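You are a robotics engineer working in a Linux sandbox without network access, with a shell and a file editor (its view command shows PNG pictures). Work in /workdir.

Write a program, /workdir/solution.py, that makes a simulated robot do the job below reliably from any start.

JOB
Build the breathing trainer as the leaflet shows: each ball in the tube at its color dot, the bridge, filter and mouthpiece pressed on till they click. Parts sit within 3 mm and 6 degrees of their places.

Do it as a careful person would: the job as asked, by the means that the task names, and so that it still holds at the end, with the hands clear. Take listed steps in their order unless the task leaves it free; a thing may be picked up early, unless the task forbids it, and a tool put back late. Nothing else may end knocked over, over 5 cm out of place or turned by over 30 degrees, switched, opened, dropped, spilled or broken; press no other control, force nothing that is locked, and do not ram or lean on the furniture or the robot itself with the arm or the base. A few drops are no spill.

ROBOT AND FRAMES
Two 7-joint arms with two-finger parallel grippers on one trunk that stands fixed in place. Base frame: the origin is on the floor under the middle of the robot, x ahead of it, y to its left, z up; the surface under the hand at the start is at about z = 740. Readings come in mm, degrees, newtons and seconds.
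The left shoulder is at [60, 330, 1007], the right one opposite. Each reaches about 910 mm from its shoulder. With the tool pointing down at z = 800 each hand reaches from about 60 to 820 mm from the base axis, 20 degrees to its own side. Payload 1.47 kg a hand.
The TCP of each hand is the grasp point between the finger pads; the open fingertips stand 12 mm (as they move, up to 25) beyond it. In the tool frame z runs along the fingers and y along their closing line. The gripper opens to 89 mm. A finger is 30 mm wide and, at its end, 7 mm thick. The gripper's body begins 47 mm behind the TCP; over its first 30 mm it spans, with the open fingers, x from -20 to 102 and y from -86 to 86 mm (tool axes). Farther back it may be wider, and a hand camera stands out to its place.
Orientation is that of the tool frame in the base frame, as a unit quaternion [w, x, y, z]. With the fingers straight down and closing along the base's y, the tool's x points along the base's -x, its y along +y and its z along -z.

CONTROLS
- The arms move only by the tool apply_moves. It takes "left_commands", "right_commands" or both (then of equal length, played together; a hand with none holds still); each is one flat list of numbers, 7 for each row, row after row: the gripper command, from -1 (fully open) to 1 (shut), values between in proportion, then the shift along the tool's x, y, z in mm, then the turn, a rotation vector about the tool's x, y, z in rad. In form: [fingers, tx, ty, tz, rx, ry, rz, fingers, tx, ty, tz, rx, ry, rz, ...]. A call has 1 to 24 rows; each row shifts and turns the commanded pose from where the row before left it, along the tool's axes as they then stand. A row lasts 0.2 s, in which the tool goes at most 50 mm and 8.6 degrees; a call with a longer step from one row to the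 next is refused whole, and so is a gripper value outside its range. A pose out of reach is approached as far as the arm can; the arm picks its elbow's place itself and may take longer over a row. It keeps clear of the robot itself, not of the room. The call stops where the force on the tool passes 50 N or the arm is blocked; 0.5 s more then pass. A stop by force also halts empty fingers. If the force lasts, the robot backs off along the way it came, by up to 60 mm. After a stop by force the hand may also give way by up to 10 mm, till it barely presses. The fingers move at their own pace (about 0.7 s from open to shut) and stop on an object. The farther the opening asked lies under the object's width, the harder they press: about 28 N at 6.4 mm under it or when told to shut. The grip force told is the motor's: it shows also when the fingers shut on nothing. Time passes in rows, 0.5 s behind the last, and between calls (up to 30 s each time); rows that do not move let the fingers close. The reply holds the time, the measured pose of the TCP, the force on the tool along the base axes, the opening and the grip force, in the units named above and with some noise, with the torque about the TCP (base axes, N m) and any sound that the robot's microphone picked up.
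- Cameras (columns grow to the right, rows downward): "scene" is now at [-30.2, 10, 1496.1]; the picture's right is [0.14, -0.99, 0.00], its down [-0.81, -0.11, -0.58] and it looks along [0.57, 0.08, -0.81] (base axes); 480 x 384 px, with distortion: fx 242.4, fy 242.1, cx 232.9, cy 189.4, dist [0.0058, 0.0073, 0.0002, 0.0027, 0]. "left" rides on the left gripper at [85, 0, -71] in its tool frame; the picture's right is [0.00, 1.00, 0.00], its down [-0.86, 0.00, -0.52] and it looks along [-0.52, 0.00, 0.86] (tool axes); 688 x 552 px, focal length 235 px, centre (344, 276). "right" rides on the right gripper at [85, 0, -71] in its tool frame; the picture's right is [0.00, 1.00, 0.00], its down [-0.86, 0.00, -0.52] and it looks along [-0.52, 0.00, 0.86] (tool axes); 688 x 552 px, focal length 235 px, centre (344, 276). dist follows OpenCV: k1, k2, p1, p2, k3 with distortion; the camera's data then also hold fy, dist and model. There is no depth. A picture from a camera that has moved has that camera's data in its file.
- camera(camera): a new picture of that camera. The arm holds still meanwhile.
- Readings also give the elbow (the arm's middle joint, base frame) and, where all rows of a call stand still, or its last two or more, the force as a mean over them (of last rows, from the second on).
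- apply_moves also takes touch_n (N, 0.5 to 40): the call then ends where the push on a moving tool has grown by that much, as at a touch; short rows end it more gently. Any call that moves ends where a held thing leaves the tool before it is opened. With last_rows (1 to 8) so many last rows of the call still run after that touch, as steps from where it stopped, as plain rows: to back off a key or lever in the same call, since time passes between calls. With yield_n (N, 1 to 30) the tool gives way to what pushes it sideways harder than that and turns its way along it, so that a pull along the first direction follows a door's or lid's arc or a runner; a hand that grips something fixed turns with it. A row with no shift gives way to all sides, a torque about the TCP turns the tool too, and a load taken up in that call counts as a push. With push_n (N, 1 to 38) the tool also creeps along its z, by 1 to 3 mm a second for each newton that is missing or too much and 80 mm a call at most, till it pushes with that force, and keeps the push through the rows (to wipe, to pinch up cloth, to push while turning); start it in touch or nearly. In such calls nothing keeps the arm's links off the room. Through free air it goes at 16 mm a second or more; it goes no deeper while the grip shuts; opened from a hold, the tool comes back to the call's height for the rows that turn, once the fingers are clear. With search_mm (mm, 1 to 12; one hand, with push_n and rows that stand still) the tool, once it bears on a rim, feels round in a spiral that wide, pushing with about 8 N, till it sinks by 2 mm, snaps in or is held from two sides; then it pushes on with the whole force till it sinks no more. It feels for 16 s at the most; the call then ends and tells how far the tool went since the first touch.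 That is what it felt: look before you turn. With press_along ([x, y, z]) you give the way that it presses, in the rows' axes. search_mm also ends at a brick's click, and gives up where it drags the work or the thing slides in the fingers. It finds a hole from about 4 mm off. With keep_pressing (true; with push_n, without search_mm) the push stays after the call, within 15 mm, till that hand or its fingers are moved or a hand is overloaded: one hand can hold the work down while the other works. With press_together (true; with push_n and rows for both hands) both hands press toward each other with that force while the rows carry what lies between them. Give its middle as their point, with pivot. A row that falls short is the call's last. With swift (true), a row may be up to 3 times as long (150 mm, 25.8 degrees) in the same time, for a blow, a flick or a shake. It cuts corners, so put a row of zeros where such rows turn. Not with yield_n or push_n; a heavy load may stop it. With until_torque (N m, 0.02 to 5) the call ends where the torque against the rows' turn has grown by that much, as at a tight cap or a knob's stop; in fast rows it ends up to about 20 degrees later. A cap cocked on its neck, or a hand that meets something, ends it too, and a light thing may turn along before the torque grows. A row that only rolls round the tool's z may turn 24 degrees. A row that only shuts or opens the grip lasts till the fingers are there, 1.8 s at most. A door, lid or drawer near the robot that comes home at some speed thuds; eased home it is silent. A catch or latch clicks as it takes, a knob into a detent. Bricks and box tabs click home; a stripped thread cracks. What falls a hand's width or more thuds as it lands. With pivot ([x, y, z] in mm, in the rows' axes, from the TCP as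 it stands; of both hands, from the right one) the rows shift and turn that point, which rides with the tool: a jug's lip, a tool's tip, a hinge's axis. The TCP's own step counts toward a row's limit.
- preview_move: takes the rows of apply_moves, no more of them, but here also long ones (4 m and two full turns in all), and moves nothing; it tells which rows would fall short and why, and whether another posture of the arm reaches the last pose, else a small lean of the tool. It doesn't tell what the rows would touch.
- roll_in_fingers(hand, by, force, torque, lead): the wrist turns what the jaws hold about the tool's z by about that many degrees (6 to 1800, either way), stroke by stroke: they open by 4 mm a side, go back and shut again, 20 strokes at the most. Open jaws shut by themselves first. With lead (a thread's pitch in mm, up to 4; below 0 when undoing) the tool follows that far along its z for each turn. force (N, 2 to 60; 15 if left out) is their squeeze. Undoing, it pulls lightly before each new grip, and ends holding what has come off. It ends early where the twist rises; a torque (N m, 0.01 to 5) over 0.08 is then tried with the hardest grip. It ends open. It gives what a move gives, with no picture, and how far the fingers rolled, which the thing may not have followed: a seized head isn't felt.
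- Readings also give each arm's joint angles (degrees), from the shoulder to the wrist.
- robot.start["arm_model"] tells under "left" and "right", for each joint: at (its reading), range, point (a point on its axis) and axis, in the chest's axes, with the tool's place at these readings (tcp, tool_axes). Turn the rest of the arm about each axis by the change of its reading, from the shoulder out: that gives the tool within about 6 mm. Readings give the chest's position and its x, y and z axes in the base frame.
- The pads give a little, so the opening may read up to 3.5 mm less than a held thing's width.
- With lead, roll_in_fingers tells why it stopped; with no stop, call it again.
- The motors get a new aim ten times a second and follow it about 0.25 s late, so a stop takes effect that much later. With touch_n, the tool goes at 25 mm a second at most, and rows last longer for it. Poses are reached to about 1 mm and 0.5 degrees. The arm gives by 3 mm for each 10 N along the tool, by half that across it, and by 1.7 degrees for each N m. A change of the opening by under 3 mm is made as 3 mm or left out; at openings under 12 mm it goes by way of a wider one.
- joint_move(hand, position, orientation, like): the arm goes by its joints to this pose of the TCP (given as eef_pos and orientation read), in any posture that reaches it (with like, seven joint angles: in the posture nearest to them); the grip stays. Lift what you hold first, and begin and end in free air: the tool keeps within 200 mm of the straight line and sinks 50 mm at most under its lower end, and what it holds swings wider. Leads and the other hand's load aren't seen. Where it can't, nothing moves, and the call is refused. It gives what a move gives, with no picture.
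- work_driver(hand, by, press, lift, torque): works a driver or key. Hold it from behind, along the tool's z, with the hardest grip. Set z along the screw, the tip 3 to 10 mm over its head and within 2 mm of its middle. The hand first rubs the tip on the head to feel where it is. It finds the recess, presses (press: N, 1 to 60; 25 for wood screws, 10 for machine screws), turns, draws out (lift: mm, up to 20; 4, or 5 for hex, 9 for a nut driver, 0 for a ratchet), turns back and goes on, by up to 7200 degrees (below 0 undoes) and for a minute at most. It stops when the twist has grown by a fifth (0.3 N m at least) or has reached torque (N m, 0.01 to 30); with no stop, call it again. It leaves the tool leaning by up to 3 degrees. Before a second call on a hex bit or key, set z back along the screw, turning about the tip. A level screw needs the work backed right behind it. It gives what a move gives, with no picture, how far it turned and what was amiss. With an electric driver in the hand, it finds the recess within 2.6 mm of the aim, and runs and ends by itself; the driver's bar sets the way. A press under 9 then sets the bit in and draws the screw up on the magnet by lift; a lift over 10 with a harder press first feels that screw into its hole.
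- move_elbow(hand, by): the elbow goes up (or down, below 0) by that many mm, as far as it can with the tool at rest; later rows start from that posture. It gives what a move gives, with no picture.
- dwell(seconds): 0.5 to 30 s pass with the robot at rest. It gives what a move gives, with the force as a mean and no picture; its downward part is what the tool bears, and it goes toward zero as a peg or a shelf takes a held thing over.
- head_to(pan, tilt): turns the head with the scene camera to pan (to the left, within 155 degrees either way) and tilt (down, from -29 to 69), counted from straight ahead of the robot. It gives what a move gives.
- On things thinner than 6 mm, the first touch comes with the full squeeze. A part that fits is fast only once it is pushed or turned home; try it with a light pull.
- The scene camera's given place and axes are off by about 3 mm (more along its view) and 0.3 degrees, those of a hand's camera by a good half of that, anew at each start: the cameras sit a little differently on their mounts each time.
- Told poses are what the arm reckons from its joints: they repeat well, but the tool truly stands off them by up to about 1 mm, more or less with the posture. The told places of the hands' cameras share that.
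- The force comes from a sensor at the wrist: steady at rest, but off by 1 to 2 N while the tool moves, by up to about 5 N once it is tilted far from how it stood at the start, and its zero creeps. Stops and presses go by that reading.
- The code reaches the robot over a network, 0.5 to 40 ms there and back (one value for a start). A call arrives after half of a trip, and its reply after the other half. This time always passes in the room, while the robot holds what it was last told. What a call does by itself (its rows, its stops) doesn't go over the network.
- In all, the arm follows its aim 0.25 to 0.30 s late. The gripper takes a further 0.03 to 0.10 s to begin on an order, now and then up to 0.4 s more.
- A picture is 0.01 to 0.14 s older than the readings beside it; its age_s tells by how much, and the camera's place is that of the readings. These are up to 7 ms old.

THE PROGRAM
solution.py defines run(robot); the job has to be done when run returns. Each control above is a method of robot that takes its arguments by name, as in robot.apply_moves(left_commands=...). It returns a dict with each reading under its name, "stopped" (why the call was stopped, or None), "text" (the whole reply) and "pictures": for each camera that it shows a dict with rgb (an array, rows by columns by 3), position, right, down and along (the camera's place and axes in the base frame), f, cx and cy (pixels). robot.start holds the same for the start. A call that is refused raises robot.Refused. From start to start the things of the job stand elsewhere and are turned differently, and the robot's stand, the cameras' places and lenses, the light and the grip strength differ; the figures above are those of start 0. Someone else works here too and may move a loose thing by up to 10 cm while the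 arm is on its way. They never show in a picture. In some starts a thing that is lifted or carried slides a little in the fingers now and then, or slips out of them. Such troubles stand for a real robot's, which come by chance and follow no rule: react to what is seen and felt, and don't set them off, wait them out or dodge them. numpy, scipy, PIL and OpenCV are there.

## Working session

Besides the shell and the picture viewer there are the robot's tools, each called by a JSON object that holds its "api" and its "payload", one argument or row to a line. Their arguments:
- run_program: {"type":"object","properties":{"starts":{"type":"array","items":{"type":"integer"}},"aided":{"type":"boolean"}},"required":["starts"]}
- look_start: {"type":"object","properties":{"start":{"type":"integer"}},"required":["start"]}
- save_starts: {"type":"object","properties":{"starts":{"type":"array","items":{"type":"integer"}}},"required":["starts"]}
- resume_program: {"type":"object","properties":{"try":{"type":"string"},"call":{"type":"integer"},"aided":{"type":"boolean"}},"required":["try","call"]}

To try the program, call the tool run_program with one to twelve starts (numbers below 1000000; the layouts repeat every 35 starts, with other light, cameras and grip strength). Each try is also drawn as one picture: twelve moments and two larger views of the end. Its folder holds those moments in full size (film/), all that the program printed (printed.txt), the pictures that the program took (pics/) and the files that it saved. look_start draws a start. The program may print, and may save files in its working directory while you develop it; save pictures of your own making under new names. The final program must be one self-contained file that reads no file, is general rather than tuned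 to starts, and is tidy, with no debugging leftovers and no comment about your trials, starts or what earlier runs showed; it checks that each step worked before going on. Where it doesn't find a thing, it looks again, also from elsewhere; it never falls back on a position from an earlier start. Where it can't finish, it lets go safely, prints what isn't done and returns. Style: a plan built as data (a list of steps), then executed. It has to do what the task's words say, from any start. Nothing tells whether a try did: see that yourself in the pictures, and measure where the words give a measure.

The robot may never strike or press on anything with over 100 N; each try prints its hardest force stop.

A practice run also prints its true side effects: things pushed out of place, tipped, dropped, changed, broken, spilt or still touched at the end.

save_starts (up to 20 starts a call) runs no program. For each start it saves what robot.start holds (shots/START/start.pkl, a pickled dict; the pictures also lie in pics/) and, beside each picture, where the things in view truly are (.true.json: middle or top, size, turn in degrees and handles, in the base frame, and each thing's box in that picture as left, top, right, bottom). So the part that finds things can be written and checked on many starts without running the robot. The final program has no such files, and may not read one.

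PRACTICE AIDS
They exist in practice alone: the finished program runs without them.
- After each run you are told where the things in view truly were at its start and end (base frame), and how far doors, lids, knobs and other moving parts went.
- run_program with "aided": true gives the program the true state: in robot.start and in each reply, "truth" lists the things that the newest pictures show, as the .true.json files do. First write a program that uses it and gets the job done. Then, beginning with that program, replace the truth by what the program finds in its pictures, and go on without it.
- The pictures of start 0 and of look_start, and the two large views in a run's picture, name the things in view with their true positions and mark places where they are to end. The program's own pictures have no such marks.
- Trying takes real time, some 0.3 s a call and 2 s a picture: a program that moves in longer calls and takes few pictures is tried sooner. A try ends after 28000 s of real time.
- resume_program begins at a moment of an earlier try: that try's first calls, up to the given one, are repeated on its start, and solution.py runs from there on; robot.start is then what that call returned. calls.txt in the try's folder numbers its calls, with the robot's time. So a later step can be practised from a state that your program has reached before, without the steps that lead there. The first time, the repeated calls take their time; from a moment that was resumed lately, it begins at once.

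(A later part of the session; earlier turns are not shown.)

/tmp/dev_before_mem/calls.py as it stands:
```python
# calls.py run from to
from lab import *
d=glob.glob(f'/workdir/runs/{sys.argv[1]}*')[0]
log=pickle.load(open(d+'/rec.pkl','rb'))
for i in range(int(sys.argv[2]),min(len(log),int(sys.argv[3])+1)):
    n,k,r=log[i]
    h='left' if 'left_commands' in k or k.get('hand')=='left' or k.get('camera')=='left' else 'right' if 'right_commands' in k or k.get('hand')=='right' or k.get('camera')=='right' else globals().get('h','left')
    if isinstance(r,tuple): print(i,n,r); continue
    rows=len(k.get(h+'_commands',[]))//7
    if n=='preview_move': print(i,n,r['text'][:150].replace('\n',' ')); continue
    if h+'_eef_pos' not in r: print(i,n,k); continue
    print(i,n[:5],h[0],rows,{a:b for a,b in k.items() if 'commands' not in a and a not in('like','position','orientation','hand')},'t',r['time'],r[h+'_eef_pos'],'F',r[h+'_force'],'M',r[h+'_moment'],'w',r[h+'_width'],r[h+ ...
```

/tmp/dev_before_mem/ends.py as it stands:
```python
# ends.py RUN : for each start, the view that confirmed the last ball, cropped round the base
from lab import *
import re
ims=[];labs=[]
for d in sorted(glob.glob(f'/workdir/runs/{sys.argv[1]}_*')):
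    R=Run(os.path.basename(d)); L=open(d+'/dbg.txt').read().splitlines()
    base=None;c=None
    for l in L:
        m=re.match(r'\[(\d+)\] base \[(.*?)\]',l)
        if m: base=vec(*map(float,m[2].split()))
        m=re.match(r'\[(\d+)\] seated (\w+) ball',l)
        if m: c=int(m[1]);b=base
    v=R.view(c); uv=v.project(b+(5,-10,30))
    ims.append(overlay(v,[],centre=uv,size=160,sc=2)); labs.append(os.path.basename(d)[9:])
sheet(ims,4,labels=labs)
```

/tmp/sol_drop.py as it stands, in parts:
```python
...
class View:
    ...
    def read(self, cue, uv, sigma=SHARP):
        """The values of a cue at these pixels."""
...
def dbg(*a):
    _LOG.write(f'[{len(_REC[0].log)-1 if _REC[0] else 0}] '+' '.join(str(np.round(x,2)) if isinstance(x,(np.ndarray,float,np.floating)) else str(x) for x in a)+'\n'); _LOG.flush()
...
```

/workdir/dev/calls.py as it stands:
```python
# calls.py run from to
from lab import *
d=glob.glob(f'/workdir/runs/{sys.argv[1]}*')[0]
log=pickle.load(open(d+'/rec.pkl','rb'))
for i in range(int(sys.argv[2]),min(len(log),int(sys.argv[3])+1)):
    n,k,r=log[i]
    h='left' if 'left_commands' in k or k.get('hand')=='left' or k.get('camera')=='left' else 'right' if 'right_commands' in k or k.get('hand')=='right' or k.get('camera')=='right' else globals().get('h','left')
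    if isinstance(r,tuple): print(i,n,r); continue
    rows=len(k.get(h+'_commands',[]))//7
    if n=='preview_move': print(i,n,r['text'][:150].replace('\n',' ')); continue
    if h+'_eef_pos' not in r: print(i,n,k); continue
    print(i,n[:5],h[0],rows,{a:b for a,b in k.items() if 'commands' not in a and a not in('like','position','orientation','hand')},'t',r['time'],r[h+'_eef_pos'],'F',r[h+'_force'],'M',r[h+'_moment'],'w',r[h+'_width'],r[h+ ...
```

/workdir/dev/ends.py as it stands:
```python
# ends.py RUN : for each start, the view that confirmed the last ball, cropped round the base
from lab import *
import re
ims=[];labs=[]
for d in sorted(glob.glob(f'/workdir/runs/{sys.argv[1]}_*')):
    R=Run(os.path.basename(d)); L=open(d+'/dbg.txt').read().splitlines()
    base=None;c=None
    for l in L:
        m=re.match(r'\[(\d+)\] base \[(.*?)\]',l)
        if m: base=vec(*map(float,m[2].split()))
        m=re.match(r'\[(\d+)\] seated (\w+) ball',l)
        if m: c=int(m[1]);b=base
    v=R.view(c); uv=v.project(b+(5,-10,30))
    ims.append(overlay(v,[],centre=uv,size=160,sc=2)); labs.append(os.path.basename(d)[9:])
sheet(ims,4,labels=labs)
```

{"api": "run_program", "payload": {
  "starts": [356,374,320,323,326,332,336,344,349,377]
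}}

```text
start 356: the program ran to its end; ended at 513 s after 389 calls; force stops 0; side effects: none; picture: runs/031_start356/film.png
truly, at the start (base frame, mm): air tube middle [518.0, 192.0, 801.0], turned 93.0 degrees; float ball middle [241.0, -141.0, 751.0], turned -9.0 degrees; air tube middle [420.0, 240.0, 801.0], turned -90.0 degrees; float ball middle [348.0, 223.0, 760.0], turned -176.0 degrees; air tube middle [375.0, 170.0, 801.0], turned -90.0 degrees; float ball middle [350.0, -120.0, 760.0], turned -94.0 degrees; top bridge middle [283.0, 103.0, 759.0], turned 52.0 degrees; air filter middle [405.0, -120.0, 768.0], turned -90.0 degrees; hose mouthpiece middle [466.0, -234.0, 761.0], turned 164.0 degrees; trainer base middle [408.0, 20.0, 809.0], turned -90.0 degrees; trainer kit board middle [390.0, 20.0, 750.0], turned -90.0 degrees; breathing trainer leaflet middle [734.0, 149.0, 873.0], turned -75.0 degrees
truly, at the end (base frame, mm): air tube middle [432.0, 1.0, 817.0], turned 109.0 degrees; float ball middle [432.0, 35.0, 776.0], turned -7.0 degrees; air tube middle [433.0, -32.0, 817.0], turned -89.0 degrees; float ball middle [432.0, 0.0, 776.0], turned 169.0 degrees; air tube middle [432.0, 35.0, 817.0], turned -60.0 degrees; top bridge middle [432.0, 18.0, 873.0], turned 91.0 degrees; air filter middle [388.0, 69.0, 785.0], turned 165.0 degrees; hose mouthpiece middle [388.0, 70.0, 833.0], turned -91.0 degrees; day cup middle [460.0, -374.0, 755.0], turned -90.0 degrees; day cup middle [460.0, -447.0, 755.0], turned -90.0 degrees; day cup middle [530.0, -353.0, 755.0], turned -90.0 degrees; day cup middle [530.0, -425.0, 755.0], turned -90.0 degrees; day cup middle [460.0, -520.0, 755.0], turned -90.0 degrees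; day cup middle [530.0, -497.0, 755.0], turned -90.0 degrees; timer battery middle [610.0, -367.0, 769.0], turned -90.0 degrees; timer battery middle [610.0, -413.0, 769.0], turned -90.0 degrees

start 374: the program ran to its end; ended at 561 s after 416 calls; force stops 0; side effects: none; picture: runs/031_start374/film.png
truly, at the start (base frame, mm): air tube middle [634.0, 60.0, 754.0], turned -92.0 degrees; float ball middle [377.0, -289.0, 760.0], turned -123.0 degrees; air tube middle [470.0, 190.0, 801.0], turned -90.0 degrees; float ball middle [322.0, 169.0, 760.0], turned -148.0 degrees; air tube middle [394.0, 137.0, 801.0], turned 114.0 degrees; float ball middle [368.0, -145.0, 760.0], turned 32.0 degrees; top bridge middle [355.0, -10.0, 759.0], turned -90.0 degrees; air filter middle [455.0, -170.0, 768.0], turned -90.0 degrees; hose mouthpiece middle [608.0, -197.0, 758.0], turned 37.0 degrees; trainer base middle [458.0, -30.0, 809.0], turned -90.0 degrees; trainer kit board middle [440.0, -30.0, 750.0], turned -90.0 degrees; day cup middle [510.0, -424.0, 755.0], turned -90.0 degrees; day cup middle [580.0, -403.0, 755.0], turned -90.0 degrees; timer battery middle [660.0, -417.0, 769.0], turned -90.0 degrees; day cup middle [510.0, -497.0, 755.0], turned -90.0 degrees
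truly, at the end (base frame, mm): air tube middle [482.0, -11.0, 817.0], turned 153.0 degrees; air tube middle [483.0, -80.0, 817.0], turned -75.0 degrees; float ball middle [483.0, -45.0, 776.0], turned 78.0 degrees; air tube middle [482.0, -46.0, 817.0], turned 144.0 degrees; float ball middle [484.0, -80.0, 776.0], turned 95.0 degrees; top bridge middle [482.0, -29.0, 873.0], turned -89.0 degrees; air filter middle [438.0, 22.0, 785.0], turned -164.0 degrees; hose mouthpiece middle [438.0, 23.0, 833.0], turned -93.0 degrees; day cup middle [510.0, -424.0, 755.0], turned -90.0 degrees; day cup middle [510.0, -497.0, 755.0], turned -90.0 degrees; day cup middle [580.0, -403.0, 755.0], turned -90.0 degrees; day cup middle [580.0, -475.0, 755.0], turned -90.0 degrees; day cup middle [510.0, -570.0, 755.0], turned -90.0 degrees; day cup middle [580.0, -547.0, 755.0], turned -90.0 degrees; timer battery middle [660.0, -417.0, 769.0], turned -90.0 degrees; battery block middle [660.0, -440.0, 749.0], turned -90.0 degrees

start 320: the program ran to its end; ended at 486 s after 363 calls; force stops 0; side effects: none; picture: runs/031_start320/film.png
truly, at the start (base frame, mm): air tube middle [480.0, 218.0, 801.0], turned 146.0 degrees; float ball middle [342.0, -111.0, 760.0], turned 162.0 degrees; air tube middle [420.0, 290.0, 801.0], turned -90.0 degrees; float ball middle [328.0, 241.0, 760.0], turned 21.0 degrees; air tube middle [375.0, 220.0, 801.0], turned -90.0 degrees; float ball middle [335.0, -53.0, 760.0], turned -99.0 degrees; top bridge middle [275.0, 64.0, 759.0], turned 123.0 degrees; air filter middle [401.0, -61.0, 768.0], turned -100.0 degrees; hose mouthpiece middle [533.0, -193.0, 759.0], turned -106.0 degrees; trainer base middle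 [408.0, 70.0, 809.0], turned -90.0 degrees; trainer kit board middle [390.0, 70.0, 750.0], turned -90.0 degrees; day cup middle [530.0, -303.0, 755.0], turned -90.0 degrees; day cup middle [460.0, -324.0, 755.0], turned -90.0 degrees; breathing trainer leaflet middle [769.0, 68.0, 873.0], turned -82.0 degrees; timer battery middle [610.0, -317.0, 769.0], turned -90.0 degrees; battery block middle [610.0, -340.0, 749.0], turned -90.0 degrees
truly, at the end (base frame, mm): air tube middle [428.0, 54.0, 817.0], turned 161.0 degrees; float ball middle [429.0, 89.0, 776.0], turned -106.0 degrees; air tube middle [429.0, 20.0, 817.0], turned -90.0 degrees; float ball middle [429.0, 54.0, 776.0], turned -84.0 degrees; air tube middle [428.0, 88.0, 817.0], turned -60.0 degrees; float ball middle [428.0, 19.0, 776.0], turned -121.0 degrees; top bridge middle [428.0, 71.0, 873.0], turned 90.0 degrees; air filter middle [384.0, 122.0, 785.0], turned 140.0 degrees; hose mouthpiece middle [384.0, 123.0, 834.0], turned -89.0 degrees; day cup middle [460.0, -324.0, 755.0], turned -90.0 degrees; day cup middle [460.0, -397.0, 755.0], turned -90.0 degrees; day cup middle [460.0, -470.0, 755.0], turned -90.0 degrees; day cup middle [530.0, -375.0, 755.0], turned -90.0 degrees; day cup middle [530.0, -303.0, 755.0], turned -90.0 degrees; day cup middle [530.0, -447.0, 755.0], turned -90.0 degrees; timer battery middle [610.0, -363.0, 769.0], turned -90.0 degrees

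start 323: the program ran to its end; ended at 521 s after 382 calls; force stops 0; side effects: none; picture: runs/031_start323/film.png
truly, at the start (base frame, mm): air tube middle [490.0, 47.0, 801.0], turned 27.0 degrees; float ball middle [391.0, -323.0, 760.0], turned 51.0 degrees; air tube middle [442.0, 127.0, 801.0], turned 102.0 degrees; float ball middle [368.0, 143.0, 760.0], turned -27.0 degrees; air tube middle [415.0, 47.0, 801.0], turned 78.0 degrees; float ball middle [399.0, -187.0, 760.0], turned 180.0 degrees; top bridge middle [355.0, -60.0, 759.0], turned -90.0 degrees; air filter middle [466.0, -196.0, 768.0], turned -3.0 degrees; hose mouthpiece middle [583.0, -234.0, 760.0], turned 61.0 degrees; trainer base middle [458.0, -80.0, 809.0], turned -90.0 degrees; trainer kit board middle [440.0, -80.0, 750.0], turned -90.0 degrees; day cup middle [510.0, -474.0, 755.0], turned -90.0 degrees; day cup middle [580.0, -453.0, 755.0], turned -90.0 degrees; breathing trainer leaflet middle [790.0, -42.0, 873.0], turned -79.0 degrees; timer battery middle [660.0, -467.0, 769.0], turned -90.0 degrees
truly, at the end (base frame, mm): air tube middle [481.0, -63.0, 817.0], turned 54.0 degrees; float ball middle [482.0, -62.0, 776.0], turned 140.0 degrees; air tube middle [479.0, -131.0, 818.0], turned 117.0 degrees; float ball middle [481.0, -97.0, 776.0], turned -133.0 degrees; air tube middle [480.0, -97.0, 817.0], turned 93.0 degrees; float ball middle [480.0, -131.0, 776.0], turned -91.0 degrees; top bridge middle [480.0, -80.0, 873.0], turned -90.0 degrees; air filter middle [437.0, -28.0, 785.0], turned -106.0 degrees; hose mouthpiece middle [437.0, -27.0, 833.0], turned 88.0 degrees; day cup middle [510.0, -474.0, 755.0], turned -90.0 degrees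; day cup middle [510.0, -547.0, 755.0], turned -90.0 degrees; day cup middle [580.0, -453.0, 755.0], turned -90.0 degrees; day cup middle [580.0, -525.0, 755.0], turned -90.0 degrees; trainer base middle [460.0, -79.0, 809.0], turned -91.0 degrees; trainer kit board middle [440.0, -80.0, 750.0], turned -90.0 degrees; day cup middle [510.0, -620.0, 755.0], turned -90.0 degrees

start 326: the program ran to its end; ended at 490 s after 377 calls; force stops 0; side effects: none; picture: runs/031_start326/film.png
truly, at the start (base frame, mm): air tube middle [550.0, 170.0, 801.0], turned -90.0 degrees; float ball middle [497.0, -254.0, 751.0], turned -107.0 degrees; air tube middle [507.0, 219.0, 801.0], turned 163.0 degrees; float ball middle [341.0, 214.0, 751.0], turned 140.0 degrees; air tube middle [459.0, 151.0, 801.0], turned -12.0 degrees; float ball middle [443.0, -98.0, 760.0], turned -40.0 degrees; top bridge middle [405.0, 40.0, 759.0], turned -90.0 degrees; air filter middle [491.0, -158.0, 768.0], turned 151.0 degrees; hose mouthpiece middle [671.0, -193.0, 753.0], turned -14.0 degrees; trainer base middle [508.0, 20.0, 809.0], turned -90.0 degrees; trainer kit board middle [490.0, 20.0, 750.0], turned -90.0 degrees; day cup middle [560.0, -374.0, 755.0], turned -90.0 degrees; day cup middle [630.0, -353.0, 755.0], turned -90.0 degrees; breathing trainer leaflet middle [844.0, 29.0, 873.0], turned -91.0 degrees; timer battery middle [710.0, -367.0, 769.0], turned -90.0 degrees
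truly, at the end (base frame, mm): air tube middle [528.0, 4.0, 817.0], turned -76.0 degrees; float ball middle [529.0, 39.0, 776.0], turned -18.0 degrees; air tube middle [527.0, -30.0, 817.0], turned 163.0 degrees; float ball middle [528.0, 5.0, 776.0], turned -42.0 degrees; air tube middle [529.0, 38.0, 817.0], turned 16.0 degrees; float ball middle [527.0, -29.0, 776.0], turned 64.0 degrees; top bridge middle [528.0, 21.0, 873.0], turned -91.0 degrees; air filter middle [485.0, 73.0, 785.0], turned -165.0 degrees; hose mouthpiece middle [486.0, 74.0, 833.0], turned -90.0 degrees; day cup middle [560.0, -374.0, 755.0], turned -90.0 degrees; day cup middle [560.0, -447.0, 755.0], turned -90.0 degrees; day cup middle [560.0, -520.0, 755.0], turned -90.0 degrees; day cup middle [630.0, -353.0, 755.0], turned -90.0 degrees; day cup middle [630.0, -425.0, 755.0], turned -90.0 degrees; day cup middle [630.0, -497.0, 755.0], turned -90.0 degrees
bridge on the tubes: the bridge is not where it was

start 332: the program ran to its end; ended at 479 s after 353 calls; force stops 0; side effects: none; picture: runs/031_start332/film.png
truly, at the start (base frame, mm): air tube middle [543.0, 70.0, 801.0], turned -179.0 degrees; float ball middle [341.0, -298.0, 760.0], turned 126.0 degrees; air tube middle [470.0, 140.0, 801.0], turned -90.0 degrees; float ball middle [322.0, 129.0, 760.0], turned 180.0 degrees; air tube middle [425.0, 70.0, 801.0], turned -90.0 degrees; float ball middle [292.0, -182.0, 751.0], turned -139.0 degrees; top bridge middle [349.0, -5.0, 759.0], turned 108.0 degrees; air filter middle [455.0, -220.0, 768.0], turned -90.0 degrees; hose mouthpiece middle [485.0, -347.0, 760.0], turned 174.0 degrees; trainer base middle [458.0, -80.0, 809.0],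 turned -90.0 degrees; trainer kit board middle [440.0, -80.0, 750.0], turned -90.0 degrees; day cup middle [510.0, -474.0, 755.0], turned -90.0 degrees; breathing trainer leaflet middle [748.0, -5.0, 873.0], turned -76.0 degrees; day cup middle [580.0, -453.0, 755.0], turned -90.0 degrees
truly, at the end (base frame, mm): air tube middle [480.0, -99.0, 817.0], turned -168.0 degrees; float ball middle [480.0, -64.0, 776.0], turned -84.0 degrees; air tube middle [480.0, -133.0, 817.0], turned -75.0 degrees; float ball middle [479.0, -99.0, 776.0], turned 134.0 degrees; air tube middle [481.0, -65.0, 817.0], turned -60.0 degrees; float ball middle [479.0, -133.0, 776.0], turned -141.0 degrees; top bridge middle [480.0, -82.0, 873.0], turned 90.0 degrees; air filter middle [437.0, -30.0, 785.0], turned -136.0 degrees; hose mouthpiece middle [437.0, -29.0, 833.0], turned -91.0 degrees; day cup middle [510.0, -474.0, 755.0], turned -90.0 degrees; day cup middle [510.0, -547.0, 755.0], turned -90.0 degrees; day cup middle [580.0, -453.0, 755.0], turned -90.0 degrees; day cup middle [580.0, -525.0, 755.0], turned -90.0 degrees; trainer base middle [460.0, -81.0, 809.0], turned -91.0 degrees; trainer kit board middle [440.0, -80.0, 750.0], turned -90.0 degrees; day cup middle [510.0, -620.0, 755.0], turned -90.0 degrees

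start 336: the program ran to its end; ended at 464 s after 355 calls; force stops 0; side effects: none; picture: runs/031_start336/film.png
truly, at the start (base frame, mm): air tube middle [501.0, 160.0, 801.0], turned 62.0 degrees; float ball middle [359.0, -201.0, 760.0], turned 105.0 degrees; air tube middle [420.0, 240.0, 801.0], turned -90.0 degrees; float ball middle [351.0, 206.0, 760.0], turned -110.0 degrees; air tube middle [375.0, 145.0, 801.0], turned -22.0 degrees; float ball middle [265.0, -155.0, 760.0], turned -150.0 degrees; top bridge middle [308.0, -34.0, 759.0], turned 89.0 degrees; air filter middle [417.0, -155.0, 768.0], turned -141.0 degrees; hose mouthpiece middle [481.0, -256.0, 757.0], turned 40.0 degrees; trainer base middle [408.0, 20.0, 809.0], turned -90.0 degrees; trainer kit board middle [390.0, 20.0, 750.0], turned -90.0 degrees; day cup middle [530.0, -353.0, 755.0], turned -90.0 degrees; day cup middle [460.0, -374.0, 755.0], turned -90.0 degrees; breathing trainer leaflet middle [745.0, -37.0, 873.0], turned -102.0 degrees; timer battery middle [610.0, -367.0, 769.0], turned -90.0 degrees; day cup middle [530.0, -425.0, 755.0], turned -90.0 degrees
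truly, at the end (base frame, mm): air tube middle [430.0, 5.0, 817.0], turned 77.0 degrees; float ball middle [429.0, 39.0, 776.0], turned 167.0 degrees; air tube middle [430.0, -29.0, 818.0], turned -91.0 degrees; float ball middle [430.0, 5.0, 776.0], turned 101.0 degrees; air tube middle [429.0, 39.0, 817.0], turned 6.0 degrees; float ball middle [429.0, -29.0, 776.0], turned -100.0 degrees; top bridge middle [430.0, 22.0, 873.0], turned 91.0 degrees; air filter middle [385.0, 72.0, 785.0], turned -141.0 degrees; hose mouthpiece middle [386.0, 74.0, 833.0], turned -88.0 degrees; day cup middle [460.0, -374.0, 755.0], turned -90.0 degrees; day cup middle [460.0, -447.0, 755.0], turned -90.0 degrees; day cup middle [530.0, -353.0, 755.0], turned -90.0 degrees; day cup middle [530.0, -425.0, 755.0], turned -90.0 degrees; day cup middle [460.0, -520.0, 755.0], turned -90.0 degrees; day cup middle [530.0, -497.0, 755.0], turned -90.0 degrees; timer battery middle [610.0, -367.0, 769.0], turned -90.0 degrees

start 344: the program ran to its end; ended at 560 s after 410 calls; force stops 0; side effects: none; picture: runs/031_start344/film.png
truly, at the start (base frame, mm): air tube middle [670.0, 129.0, 801.0], turned 104.0 degrees; float ball middle [513.0, -221.0, 760.0], turned 82.0 degrees; air tube middle [620.0, 240.0, 801.0], turned -90.0 degrees; float ball middle [528.0, 258.0, 760.0], turned 143.0 degrees; air tube middle [575.0, 170.0, 801.0], turned -90.0 degrees; float ball middle [490.0, -148.0, 760.0], turned 56.0 degrees; top bridge middle [505.0, 40.0, 759.0], turned -90.0 degrees; air filter middle [605.0, -120.0, 768.0], turned -90.0 degrees; hose mouthpiece middle [689.0, -265.0, 753.0], turned -83.0 degrees; trainer base middle [608.0, 20.0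, 809.0], turned -90.0 degrees; trainer kit board middle [590.0, 20.0, 750.0], turned -90.0 degrees; day cup middle [660.0, -374.0, 755.0], turned -90.0 degrees
truly, at the end (base frame, mm): air tube middle [630.0, 37.0, 817.0], turned 136.0 degrees; air tube middle [629.0, -31.0, 817.0], turned -92.0 degrees; air tube middle [630.0, 3.0, 817.0], turned -73.0 degrees; top bridge middle [630.0, 20.0, 873.0], turned -90.0 degrees; air filter middle [586.0, 71.0, 785.0], turned -169.0 degrees; hose mouthpiece middle [587.0, 73.0, 833.0], turned -91.0 degrees; day cup middle [660.0, -374.0, 755.0], turned -90.0 degrees; day cup middle [660.0, -447.0, 755.0], turned -90.0 degrees

start 349: the program ran to its end; ended at 571 s after 451 calls; force stops 0; side effects: none; picture: runs/031_start349/film.png
truly, at the start (base frame, mm): air tube middle [470.0, 154.0, 801.0], turned 118.0 degrees; float ball middle [320.0, -180.0, 760.0], turned -90.0 degrees; air tube middle [404.0, 222.0, 801.0], turned 93.0 degrees; float ball middle [268.0, 203.0, 760.0], turned 169.0 degrees; air tube middle [337.0, 162.0, 801.0], turned 164.0 degrees; float ball middle [320.0, -120.0, 760.0], turned -90.0 degrees; top bridge middle [293.0, -19.0, 759.0], turned 62.0 degrees; air filter middle [413.0, -139.0, 768.0], turned -93.0 degrees; hose mouthpiece middle [516.0, -265.0, 753.0], turned 20.0 degrees; trainer base middle [408.0, 20.0, 809.0], turned -90.0 degrees; trainer kit board middle [390.0, 20.0, 750.0], turned -90.0 degrees; day cup middle [530.0, -353.0, 755.0], turned -90.0 degrees; day cup middle [460.0, -374.0, 755.0], turned -90.0 degrees; breathing trainer leaflet middle [728.0, 139.0, 873.0], turned -95.0 degrees; timer battery middle [610.0, -367.0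, 769.0], turned -90.0 degrees; battery block middle [610.0, -390.0, 749.0], turned -90.0 degrees
truly, at the end (base frame, mm): air tube middle [429.0, 38.0, 817.0], turned 148.0 degrees; float ball middle [430.0, 39.0, 776.0], turned -29.0 degrees; air tube middle [429.0, -30.0, 817.0], turned 104.0 degrees; float ball middle [430.0, 4.0, 776.0], turned 110.0 degrees; air tube middle [429.0, 4.0, 817.0], turned -164.0 degrees; float ball middle [430.0, -29.0, 776.0], turned -30.0 degrees; top bridge middle [429.0, 21.0, 873.0], turned 91.0 degrees; air filter middle [384.0, 72.0, 785.0], turned 87.0 degrees; hose mouthpiece middle [385.0, 73.0, 834.0], turned -86.0 degrees; day cup middle [460.0, -374.0, 755.0], turned -90.0 degrees; day cup middle [460.0, -447.0, 755.0], turned -90.0 degrees; day cup middle [530.0, -353.0, 755.0], turned -90.0 degrees; day cup middle [530.0, -425.0, 755.0], turned -90.0 degrees; day cup middle [460.0, -520.0, 755.0], turned -90.0 degrees; day cup middle [530.0, -497.0, 755.0], turned -90.0 degrees; timer battery middle [610.0, -367.0, 769.0], turned -90.0 degrees
tube at the green dot: the tube does not go in

start 377: the program ran to its end; ended at 773 s after 544 calls; force stops 0; side effects: none; picture: runs/031_start377/film.png
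truly, at the start (base frame, mm): air tube middle [629.0, 69.0, 754.0], turned 90.0 degrees; float ball middle [329.0, -203.0, 760.0], turned 145.0 degrees; air tube middle [449.0, 176.0, 801.0], turned -30.0 degrees; float ball middle [406.0, 189.0, 760.0], turned 98.0 degrees; air tube middle [425.0, 120.0, 801.0], turned -90.0 degrees; float ball middle [292.0, -70.0, 751.0], turned -165.0 degrees; top bridge middle [355.0, -10.0, 759.0], turned -90.0 degrees; air filter middle [455.0, -170.0, 768.0], turned -90.0 degrees; hose mouthpiece middle [505.0, -196.0, 762.0], turned 115.0 degrees; trainer base middle [458.0, -30.0, 809.0], turned -90.0 degrees; trainer kit board middle [440.0, -30.0, 750.0], turned -90.0 degrees; day cup middle [510.0, -424.0, 755.0], turned -90.0 degrees; day cup middle [580.0, -403.0, 755.0], turned -90.0 degrees; breathing trainer leaflet middle [788.0, -123.0, 873.0], turned -110.0 degrees; timer battery middle [660.0, -417.0, 769.0], turned -90.0 degrees; day cup middle [510.0, -497.0, 755.0], turned -90.0 degrees
truly, at the end (base frame, mm): air tube middle [480.0, -82.0, 817.0], turned -39.0 degrees; air tube middle [481.0, -48.0, 818.0], turned 0.0 degrees; float ball middle [480.0, -47.0, 776.0], turned 38.0 degrees; air tube middle [481.0, -13.0, 818.0], turned -60.0 degrees; float ball middle [480.0, -81.0, 776.0], turned -165.0 degrees; top bridge middle [480.0, -30.0, 873.0], turned -90.0 degrees; air filter middle [436.0, 21.0, 785.0], turned 165.0 degrees; hose mouthpiece middle [437.0, 23.0, 834.0], turned -93.0 degrees; day cup middle [510.0, -424.0, 755.0], turned -90.0 degrees; day cup middle [510.0, -497.0, 755.0], turned -90.0 degrees; day cup middle [580.0, -403.0, 755.0], turned -90.0 degrees; day cup middle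 [580.0, -475.0, 755.0], turned -90.0 degrees; day cup middle [510.0, -570.0, 755.0], turned -90.0 degrees; day cup middle [580.0, -547.0, 755.0], turned -90.0 degrees; timer battery middle [660.0, -417.0, 769.0], turned -90.0 degrees; timer battery middle [660.0, -463.0, 769.0], turned -90.0 degrees
tube at the yellow dot: the left arm stopped in row 8 (left hand): the held thing left the tool; the commanded pose is now the measured one
tube at the green dot: something is in the way of the left hand
tube at the green dot: the tube does not go in
```

```bash
cd /workdir && grep -n -B24 -A8 "SETBACK" runs/031_start349/dbg.txt | cut -c1-200; dev/py dev/ends.py 031
```

```text
63-[107] push 4.06 [-0.1 -0.1  0. ] 
64-[108] push 1.86 [-0.1 -0.2  0. ] 
65-[109] push 0.86 [ 0.2 -0.1 -0.1] 
66-[110] push -1.44 [0.1 0.1 0. ] 
67-[112] eased [-0.1  0.1 -0.3]
68-[118] seated tube at the yellow dot [-0.66 -0.25  0.  ] 0.0 0.28
69-[119] grasp tube left cost 0.03 [403.61 221.2  852.76] 75.0 0 44 [ 0.    0.   11.76] refused 0
70-[121] travel left [403.61 221.2  897.76] 75.0 0 [  1.6 -16.2  16.  145.    5.3  50.7 -91.7]
71-[123] hover tube [404.07 221.16 801.5 ] 0.0 0.0 shift 0.46 score 0.38
72-[124] grasp tube left cost 0.03 [404.07 221.16 852.76] 75.0 0 44 [ 0.    0.   11.76] refused 0
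73-[126] travel left [404.07 221.16 898.3 ] 75.0 0 [  1.5 -16.4  15.5 145.3   5.8  50.6 -92.2]
74-[128] closed 27.2 [-0.17  0.94 -0.66] [-0.1 -0.2  0.2]
75-[129] stance [np.float64(4.559380889796886), np.float64(5.9639727448632085)]
76-[130] travel left [358.74 -30.7  987.1 ] 89.98 0.0 [ 13.3  -1.5  36.4 115.1   1.2  66.1 -40.9]
77-[133] in hand tube foot off [ 0.63 -0.37  0.11] turn [-0.23 -0.08 -0.  ] score 0.28 0.29 w 27.2 
78-[133] base [408.9   18.93 749.  ] -0.19 0.74
79-[137] in hand tube foot off [-0.23  0.21  0.  ] turn [0.07 0.04 0.  ] score 0.33 0.33 w 27.2 
80-[137] base [408.89  19.42 749.  ] -0.36 0.63
81-[141] thread [0. 0. 0.] short 10.81 off [ 0.58 -1.04] F [-0.2 -0.1 -0.1] 
82-[142] push 6.71 [-0.4  0.6  2.3] 
83-[143] push 6.51 [-1.   1.   4.5] 
84-[145] thread [0.  1.5 0. ] short 11.31 off [0.18 1.86] F [-0.2 -0.1  0.2] 
85-[146] push 7.31 [-0.5  0.3  2.9] 
86-[147] push 7.31 [-1.3  0.6  6.2] 
87:[147] SETBACK the tube does not go in
88-[149] spot True [469.97 215.05 801.5 ] 60.0 -0.04 7.98
89-[150] travel left [470.23 215.52 871.99] 60.0 -0.04 [  -5.    -0.6   20.5  134.4    0.4   46.2 -104.8]
90-[152] in hand tube foot off [0.21 0.03 0.36] turn [0.14 0.04 0.  ] score 0.37 0.4 w 26.7 
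91-[155] down [ 0.39  0.17 -1.03] [ 0.3  0.  -0.3]
92-[157] eased [ 0.1 -0.1  0. ]
93-[162] travel left [ 329.97  130.05 1000.  ] 35.0 0 [   9.6  -30.    22.6  137.2   11.8   71.2 -119.4]
94-[166] travel left [ 389.97  280.05 1000.  ] 35.0 0 [   0.9  -28.     6.6  137.7    3.4   70.3 -139.3]
95-[169] travel left [ 350.  360. 1050.] 60 0 [  -9.   -37.6    2.2  136.2    1.5   81.  -127.6]
```

View /tmp/m.png

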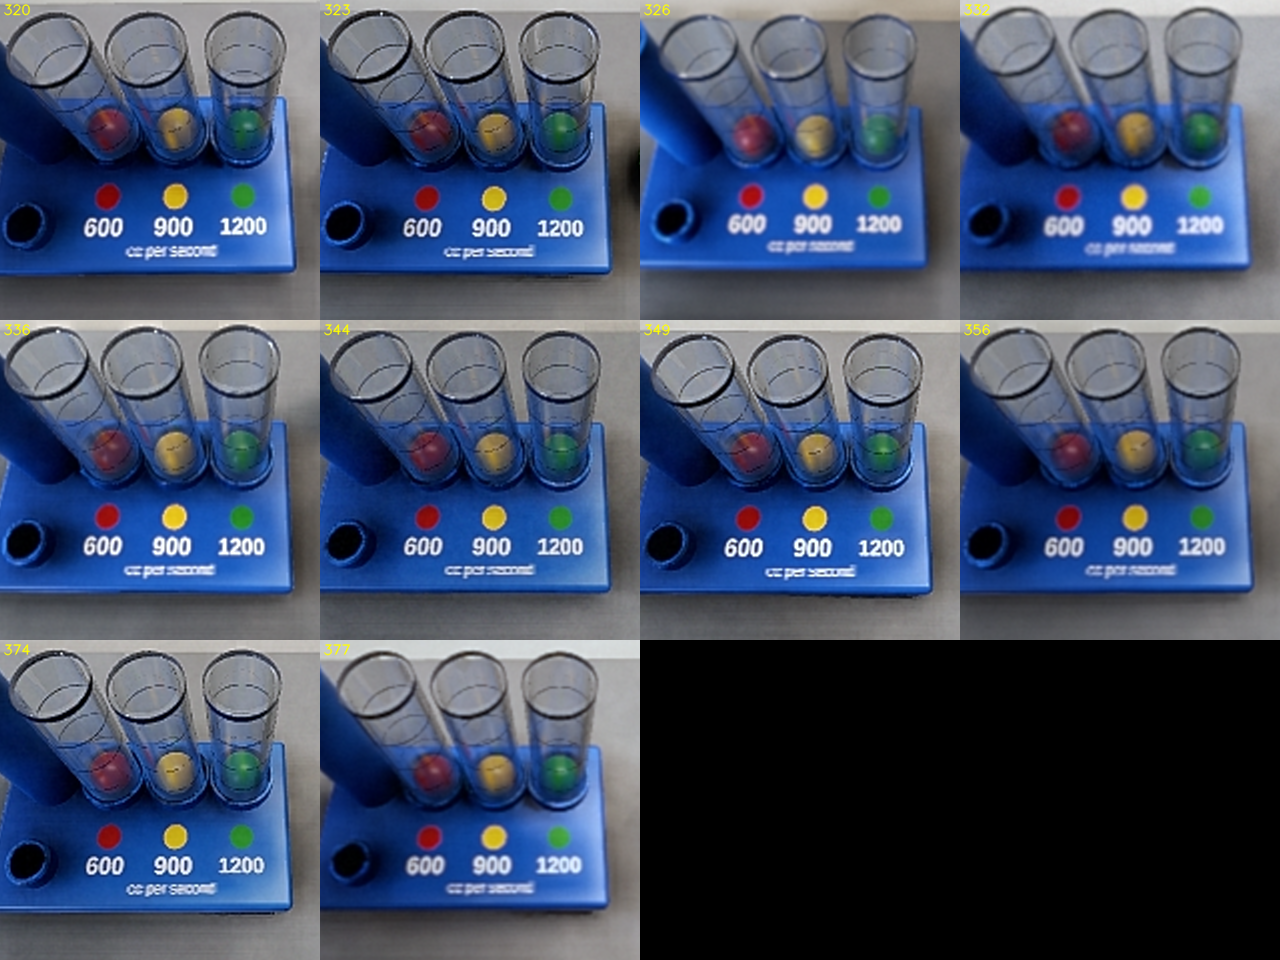

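```bash
cd /workdir && dev/py dev/calls.py 031_start349 136 148 | cut -c1-210; echo; python - <<'E'
import glob,re
for d in sorted(glob.glob('/workdir/runs/0[23]*')):
    try: L=open(d+'/dbg.txt').read().splitlines()
    except: continue
    last=''
    for i,l in enumerate(L):
        if 'in hand' in l or '] grasp' in l: last=l.split()[3] if 'in hand' in l else l.split()[2]
        if '] thread' in l and last=='tube' and 'thread [0. 0. 0.]' not in l:
            j=i-1
            print(d[-12:],L[j].split('] ',1)[1],'|',l.split('] ',1)[1][:70],'|',L[i+1].split('] ',1)[1])
E
```

```text
136 dwell l 0 {'seconds': 0.5} t 194.2 [357.9, -31.7, 891.3] F [0.0, -0.3, -0.2] M [0.04, 0.0, 0.01] w 27.2 27.8  
137 camera {'camera': 'left'}
138 apply l 6 {} t 196.4 [428.8, -31.1, 890.8] F [0.0, 0.4, -0.2] M [-0.07, -0.01, 0.01] w 27.2 27.9  
139 apply l 3 {'touch_n': 5} t 197.5 [429.2, -32.1, 878.4] F [0.0, 0.1, -0.4] M [-0.02, -0.01, 0.0] w 27.2 28.1  
140 dwell l 0 {'seconds': 0.5} t 198.5 [429.0, -32.1, 878.5] F [-0.1, 0.2, -0.3] M [-0.02, -0.02, 0.0] w 27.2 27.7  
141 apply l 8 {'touch_n': 3.5} t 199.6 [429.0, -32.2, 878.3] F [-0.3, 0.1, -0.4] M [0.02, -0.01, 0.0] w 27.2 27.7 stopped in row 3 (left hand): the force on the tool changed by as much as was asked; the command
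142 apply l 3 {} t 200.7 [429.0, -32.1, 878.2] F [-0.5, 0.8, 2.0] M [0.0, 0.03, 0.01] w 27.2 28.1  
143 apply l 3 {} t 201.9 [428.9, -32.1, 878.0] F [-1.1, 1.2, 4.2] M [0.05, 0.06, 0.01] w 27.2 28.3  
144 apply l 2 {} t 202.8 [428.5, -29.0, 879.1] F [-0.3, -0.2, -0.3] M [0.03, -0.05, 0.0] w 27.2 27.5  
145 apply l 8 {'touch_n': 3.5} t 203.9 [428.6, -29.3, 878.8] F [-0.3, 0.1, -0.1] M [-0.01, -0.06, 0.01] w 27.2 27.9 stopped in row 3 (left hand): the force on the tool changed by as much as was asked; the comma
146 apply l 3 {} t 205.1 [428.7, -29.4, 878.8] F [-0.6, 0.5, 2.6] M [0.01, -0.03, 0.02] w 27.2 27.8  
147 apply l 3 {} t 206.2 [428.6, -29.4, 878.8] F [-1.4, 0.8, 5.9] M [0.14, 0.06, 0.02] w 27.2 27.2  
148 apply l 3 {} t 207.3 [427.7, -28.8, 900.4] F [-0.1, 0.4, -0.6] M [-0.05, -0.01, 0.0] w 27.2 28.0  

023_start219 push 6.19 [-2.3  0.8  6.3]  | thread [0.  1.5 0. ] short 10.59 off [-0.06  0.63] F [-0.5 -0.5  0.1]  | push 6.59 [-0.7 -1.8  2.8] 
023_start224 push 6.61 [-2.1  1.4  4.8]  | thread [0.  1.5 0. ] short 11.81 off [0.68 1.85] F [ 0.2  0.5 -1.4]  | push 7.81 [0.2 0.6 0.6] 
023_start224 push 7.81 [-0.7  1.4  4.3]  | thread [-1.3   0.75  0.  ] short 0.91 off [-0.92  0.65] F [ 0.6  0.5 - | eased [ 0.3  0.5 -0.1]
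023_start225 push 6.23 [-2.1  1.   6.4]  | thread [0.  1.5 0. ] short 10.33 off [0.27 0.82] F [0.  0.2 0.1]  | push 6.33 [-0.3 -1.   2.7] 
023_start225 push 6.7 [-1.  -0.6  4.3]  | thread [0.  1.5 0. ] short 11.6 off [0.17 1.32] F [0.  0.1 0.1]  | push 7.5 [0.6 0.2 2.8] 
023_start225 push 7.5 [0.3 0.5 5.9]  | thread [-1.3   0.75  0.  ] short 11.9 off [-1.93  0.82] F [-0.1  0.    | push 7.9 [0.1 0.  2.7] 
023_start225 push 7.7 [-0.9  0.5  6.3]  | thread [-1.3  -0.75  0.  ] short 0.8 off [-0.23 -0.18] F [0.2 0.  0.5] | eased [ 1.7 -0.2 -0.2]
024_start229 push 6.19 [-1.2  1.2  4.2]  | thread [0.  1.5 0. ] short 0.39 off [-0.2   1.84] F [-0.2 -0.1  0.5]  | eased [-0.6 -0.4  0.2]
027_start247 push 6.39 [-1.3  0.6  4.8]  | thread [0.  1.5 0. ] short 0.39 off [-0.05  1.45] F [-0.1 -0.2  0.7]  | eased [-0.2  0.2  0.1]
027_start249 push 5.92 [-1.9  0.   4. ]  | thread [0.  1.5 0. ] short 10.72 off [0.35 0.9 ] F [-0.3 -0.4  0.1]  | push 6.82 [-1.6 -1.7  2.4] 
027_start249 push 6.32 [-2.5 -1.   5. ]  | thread [-1.3   0.75  0.  ] short 0.52 off [-1.05  1.5 ] F [-0.4 -0.2   | eased [-0.1  0.   0.1]
028_start304 push 6.09 [-1.4 -0.6  4.5]  | thread [0.  1.5 0. ] short 11.69 off [0.36 1.49] F [-0.3  0.   0.3]  | push 7.69 [-0.4 -0.3  2.8] 
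029_start342 push 6.38 [-1.3  1.8  4.9]  | thread [0.  1.5 0. ] short 0.68 off [-0.23  1.05] F [-0.6  0.1  0.8]  | eased [-1.5 -0.6  0.3]
031_start349 push 6.51 [-1.   1.   4.5]  | thread [0.  1.5 0. ] short 11.31 off [0.18 1.86] F [-0.2 -0.1  0.2]  | push 7.31 [-0.5  0.3  2.9] 
031_start377 push 6.15 [-2.1  0.8  5.8]  | thread [0.  1.5 0. ] short 11.35 off [0.4  1.82] F [ 0.  -0.2  0.4]  | push 7.35 [ 0.6 -0.1  2.5] 
```

```bash
cd /workdir && awk '/seated tube at the red/{f=1} f{print} /seated tube at the green/{exit}' runs/031_start377/dbg.txt | grep -v "travel\|  found" | cut -c1-215
```

```text
[110] seated tube at the red dot [ 0.5  -0.05  0.  ] 0.0 0.27
[111] grasp tube left cost 0.05 [517.55 164.72 852.76] 75.0 0 44 [ 0.    0.   11.76] refused 0
[115] hover tube [517.55 164.22 801.5 ] 90.0 0.0 shift 0.5 score 0.37
[116] grasp tube left cost 0.05 [517.55 164.22 852.76] 75.0 0 44 [ 0.    0.   11.76] refused 0
[120] closed 28.1 [-0.05 -0.22  0.04] [0. 0. 0.]
[121] stance [np.float64(1.5257143120849248), np.float64(2.942188715142014)]
[122] SETBACK the left arm stopped in row 8 (left hand): the held thing left the tool; the commanded pose is now the measured one
[143] base [457.64 -29.73 749.  ] 0.02 0.69
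[143] survey [('red ball', [328.0, -202.0, 760.0], 0), ('green ball', [291.0, -70.0, 751.0], 0), ('bridge', [354.0, -10.0, 760.0], 0), ('filter', [454.0, -169.0, 768.0], 0), ('tube', [449.0, 175.0, 802.0], 0), ('mou
[146] grasp tube left cost 0.09 [448.52 175.17 852.76] 60.0 0 44 [ 0.    0.   11.76] refused 0
[150] hover tube [448.12 175.17 801.5 ] 0.0 0.0 shift 0.4 score 0.36
[151] grasp tube left cost 0.09 [448.12 175.17 852.76] 60.0 0 44 [ 0.    0.   11.76] refused 0
[155] closed 28.1 [ 0.58  0.23 -0.36] [-0.2 -0.1  0.2]
[156] stance [np.float64(4.525362583701458), np.float64(5.941681743715768)]
[160] in hand tube foot off [0.99 0.11 0.06] turn [ 0.06 -0.61  0.  ] score 0.33 0.33 w 28.1 
[160] base [458.74 -30.24 749.  ] 0.16 0.65
[164] in hand tube foot off [ 0.07  0.03 -0.11] turn [ 0.01 -0.01 -0.  ] score 0.31 0.31 w 28.1 
[164] base [458.2 -30.1 749. ] 0.01 0.7
[168] thread [0. 0. 0.] short 0.55 off [ 0.36 -0.25] F [-0.1  0.1  0.6] 
[170] eased [-0.2  0.1  0. ]
[176] seated tube at the yellow dot [ 0.51 -0.98  0.  ] 0.0 0.3
[177] grasp tube left cost 2.56 [412.91  86.22 780.49] 32.14 35 44 [ 5.41  0.   18.05] refused 0
[184] hover tube [420.76  89.32 762.66] 31.87 90.09 shift 1.56 score 0.32
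[185] grasp tube left cost 1.58 [427.91  93.76 780.55] 31.87 -35 44 [-5.41  0.   18.05] refused 0
[188] SETBACK something is in the way of the left hand
[209] base [457.77 -29.91 749.  ] -0.01 0.7
[209] survey [('red ball', [328.0, -202.0, 760.0], 0), ('green ball', [291.0, -70.0, 751.0], 0), ('yellow ball', [405.0, 189.0, 760.0], 0), ('bridge', [355.0, -10.0, 760.0], 0), ('filter', [454.0, -169.0, 768.0], 0)
[212] grasp tube left cost 7.74 [413.23  86.03 780.01] 31.86 35 44 [ 5.41  0.   18.05] refused 0
[219] hover tube [420.08  89.08 762.89] 31.77 90.31 shift 1.63 score 0.32
[220] grasp tube left cost 6.74 [413.7   85.13 783.3 ] 31.77 35 44 [ 7.59  0.   19.57] refused 0
[224] closed 27.7 [ 0.3   0.37 -0.2 ] [-1.2 -1.9  0. ]
[226] spot True [338.34 124.81 801.5 ] 60.0 -54.69 7.33
[229] in hand tube foot off [-0.02 -0.1  -0.02] turn [-0.13 -0.08  0.  ] score 0.27 0.27 w 27.7 
[232] down [-0.08 -0.66  1.15] [0.7 1.2 0.1]
[234] eased [ 0.4  1.2 -0.2]
[239] grasp tube left cost 0.07 [338.34 124.81 852.76] 60.0 0 44 [ 0.    0.   11.76] refused 0
[243] hover tube [337.54 124.49 801.5 ] 60.0 0.0 shift 0.85 score 0.42
[244] grasp tube left cost 0.07 [337.54 124.49 852.76] 60.0 0 44 [ 0.    0.   11.76] refused 0
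[248] closed 27.7 [0.46 0.71 0.24] [-0.1  0.2  0.4]
[249] stance [np.float64(4.552145728476245), np.float64(5.968457400867175)]
[253] in hand tube foot off [ 0.75 -0.02 -0.  ] turn [-0.07 -0.27  0.  ] score 0.3 0.3 w 27.7 
[253] base [458.7  -29.64 749.  ] -0.19 0.58
[256] in hand tube foot off [-0.02  0.13 -0.05] turn [ 0.05  0.01 -0.  ] score 0.33 0.33 w 27.7 
[256] base [458.22 -30.23 749.  ] 0.08 0.53
[260] thread [0. 0. 0.] short 10.25 off [0.3  0.22] F [-0.3  0.  -0.1] 
[261] push 6.35 [-1.6  0.1  2.5] 
[262] push 6.15 [-2.1  0.8  5.8] 
[264] thread [0.  1.5 0. ] short 11.35 off [0.4  1.82] F [ 0.  -0.2  0.4] 
[265] push 7.35 [ 0.6 -0.1  2.5] 
[266] push 7.25 [0.1 0.6 5.6] 
[266] SETBACK the tube does not go in
[268] spot True [518.34 164.81 801.5 ] 60.0 -0.26 9.13
[271] in hand tube foot off [ 0.01 -0.26  0.14] turn [-0.12 -0.05 -0.  ] score 0.37 0.37 w 27.7 
[274] down [ 0.15 -0.8  -0.01] [0.  0.3 0.5]
[276] eased [0.2 0.1 0.2]
[298] base [457.68 -29.66 749.  ] 0.03 0.68
[298] survey [('red ball', [328.0, -202.0, 760.0], 0), ('green ball', [291.0, -70.0, 751.0], 0), ('bridge', [355.0, -10.0, 760.0], 0), ('tube', [519.0, 164.0, 802.0], 0), ('yellow ball', [405.0, 189.0, 760.0], 0), (
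[301] grasp tube left cost 0.28 [519.32 164.05 852.76] 45.0 0 44 [ 0.    0.   11.76] refused 0
[305] hover tube [519.01 163.81 801.5 ] 60.0 0.0 shift 0.39 score 0.39
[306] grasp tube left cost 0.28 [519.01 163.81 852.76] 45.0 0 44 [ 0.    0.   11.76] refused 0
[310] closed 27.7 [-1.01 -0.71 -0.36] [0.1 0.5 0.2]
[311] stance [np.float64(1.5539573229381118), np.float64(2.970225289197087)]
[315] in hand tube foot off [ 0.86  0.47 -0.02] turn [ 0.15 -0.5   0.  ] score 0.32 0.32 w 27.7 
[315] base [458.77 -30.31 749.  ] -0.3 0.59
[319] in hand tube foot off [-0.15 -0.6  -0.08] turn [-0.35  0.09 -0.  ] score 0.34 0.34 w 27.7 
[319] base [458.44 -30.1  749.  ] -0.22 0.54
[323] thread [0. 0. 0.] short 10.18 off [-0.12 -0.64] F [-0.4  0.2  0. ] 
[324] push 4.98 [-0.5  0.1  0.2] 
[325] push 3.68 [-0.3  0.1  0.1] 
[326] push 1.58 [-0.2  0.   0.1] 
[327] push 0.58 [-0.4  0.1  0. ] 
[328] push -0.52 [-0.3  0.1  0.1] 
[330] eased [-0.1  0.2 -0.1]
[336] seated tube at the green dot [-0.05 -0.62  0.  ] 0.0 0.28
```

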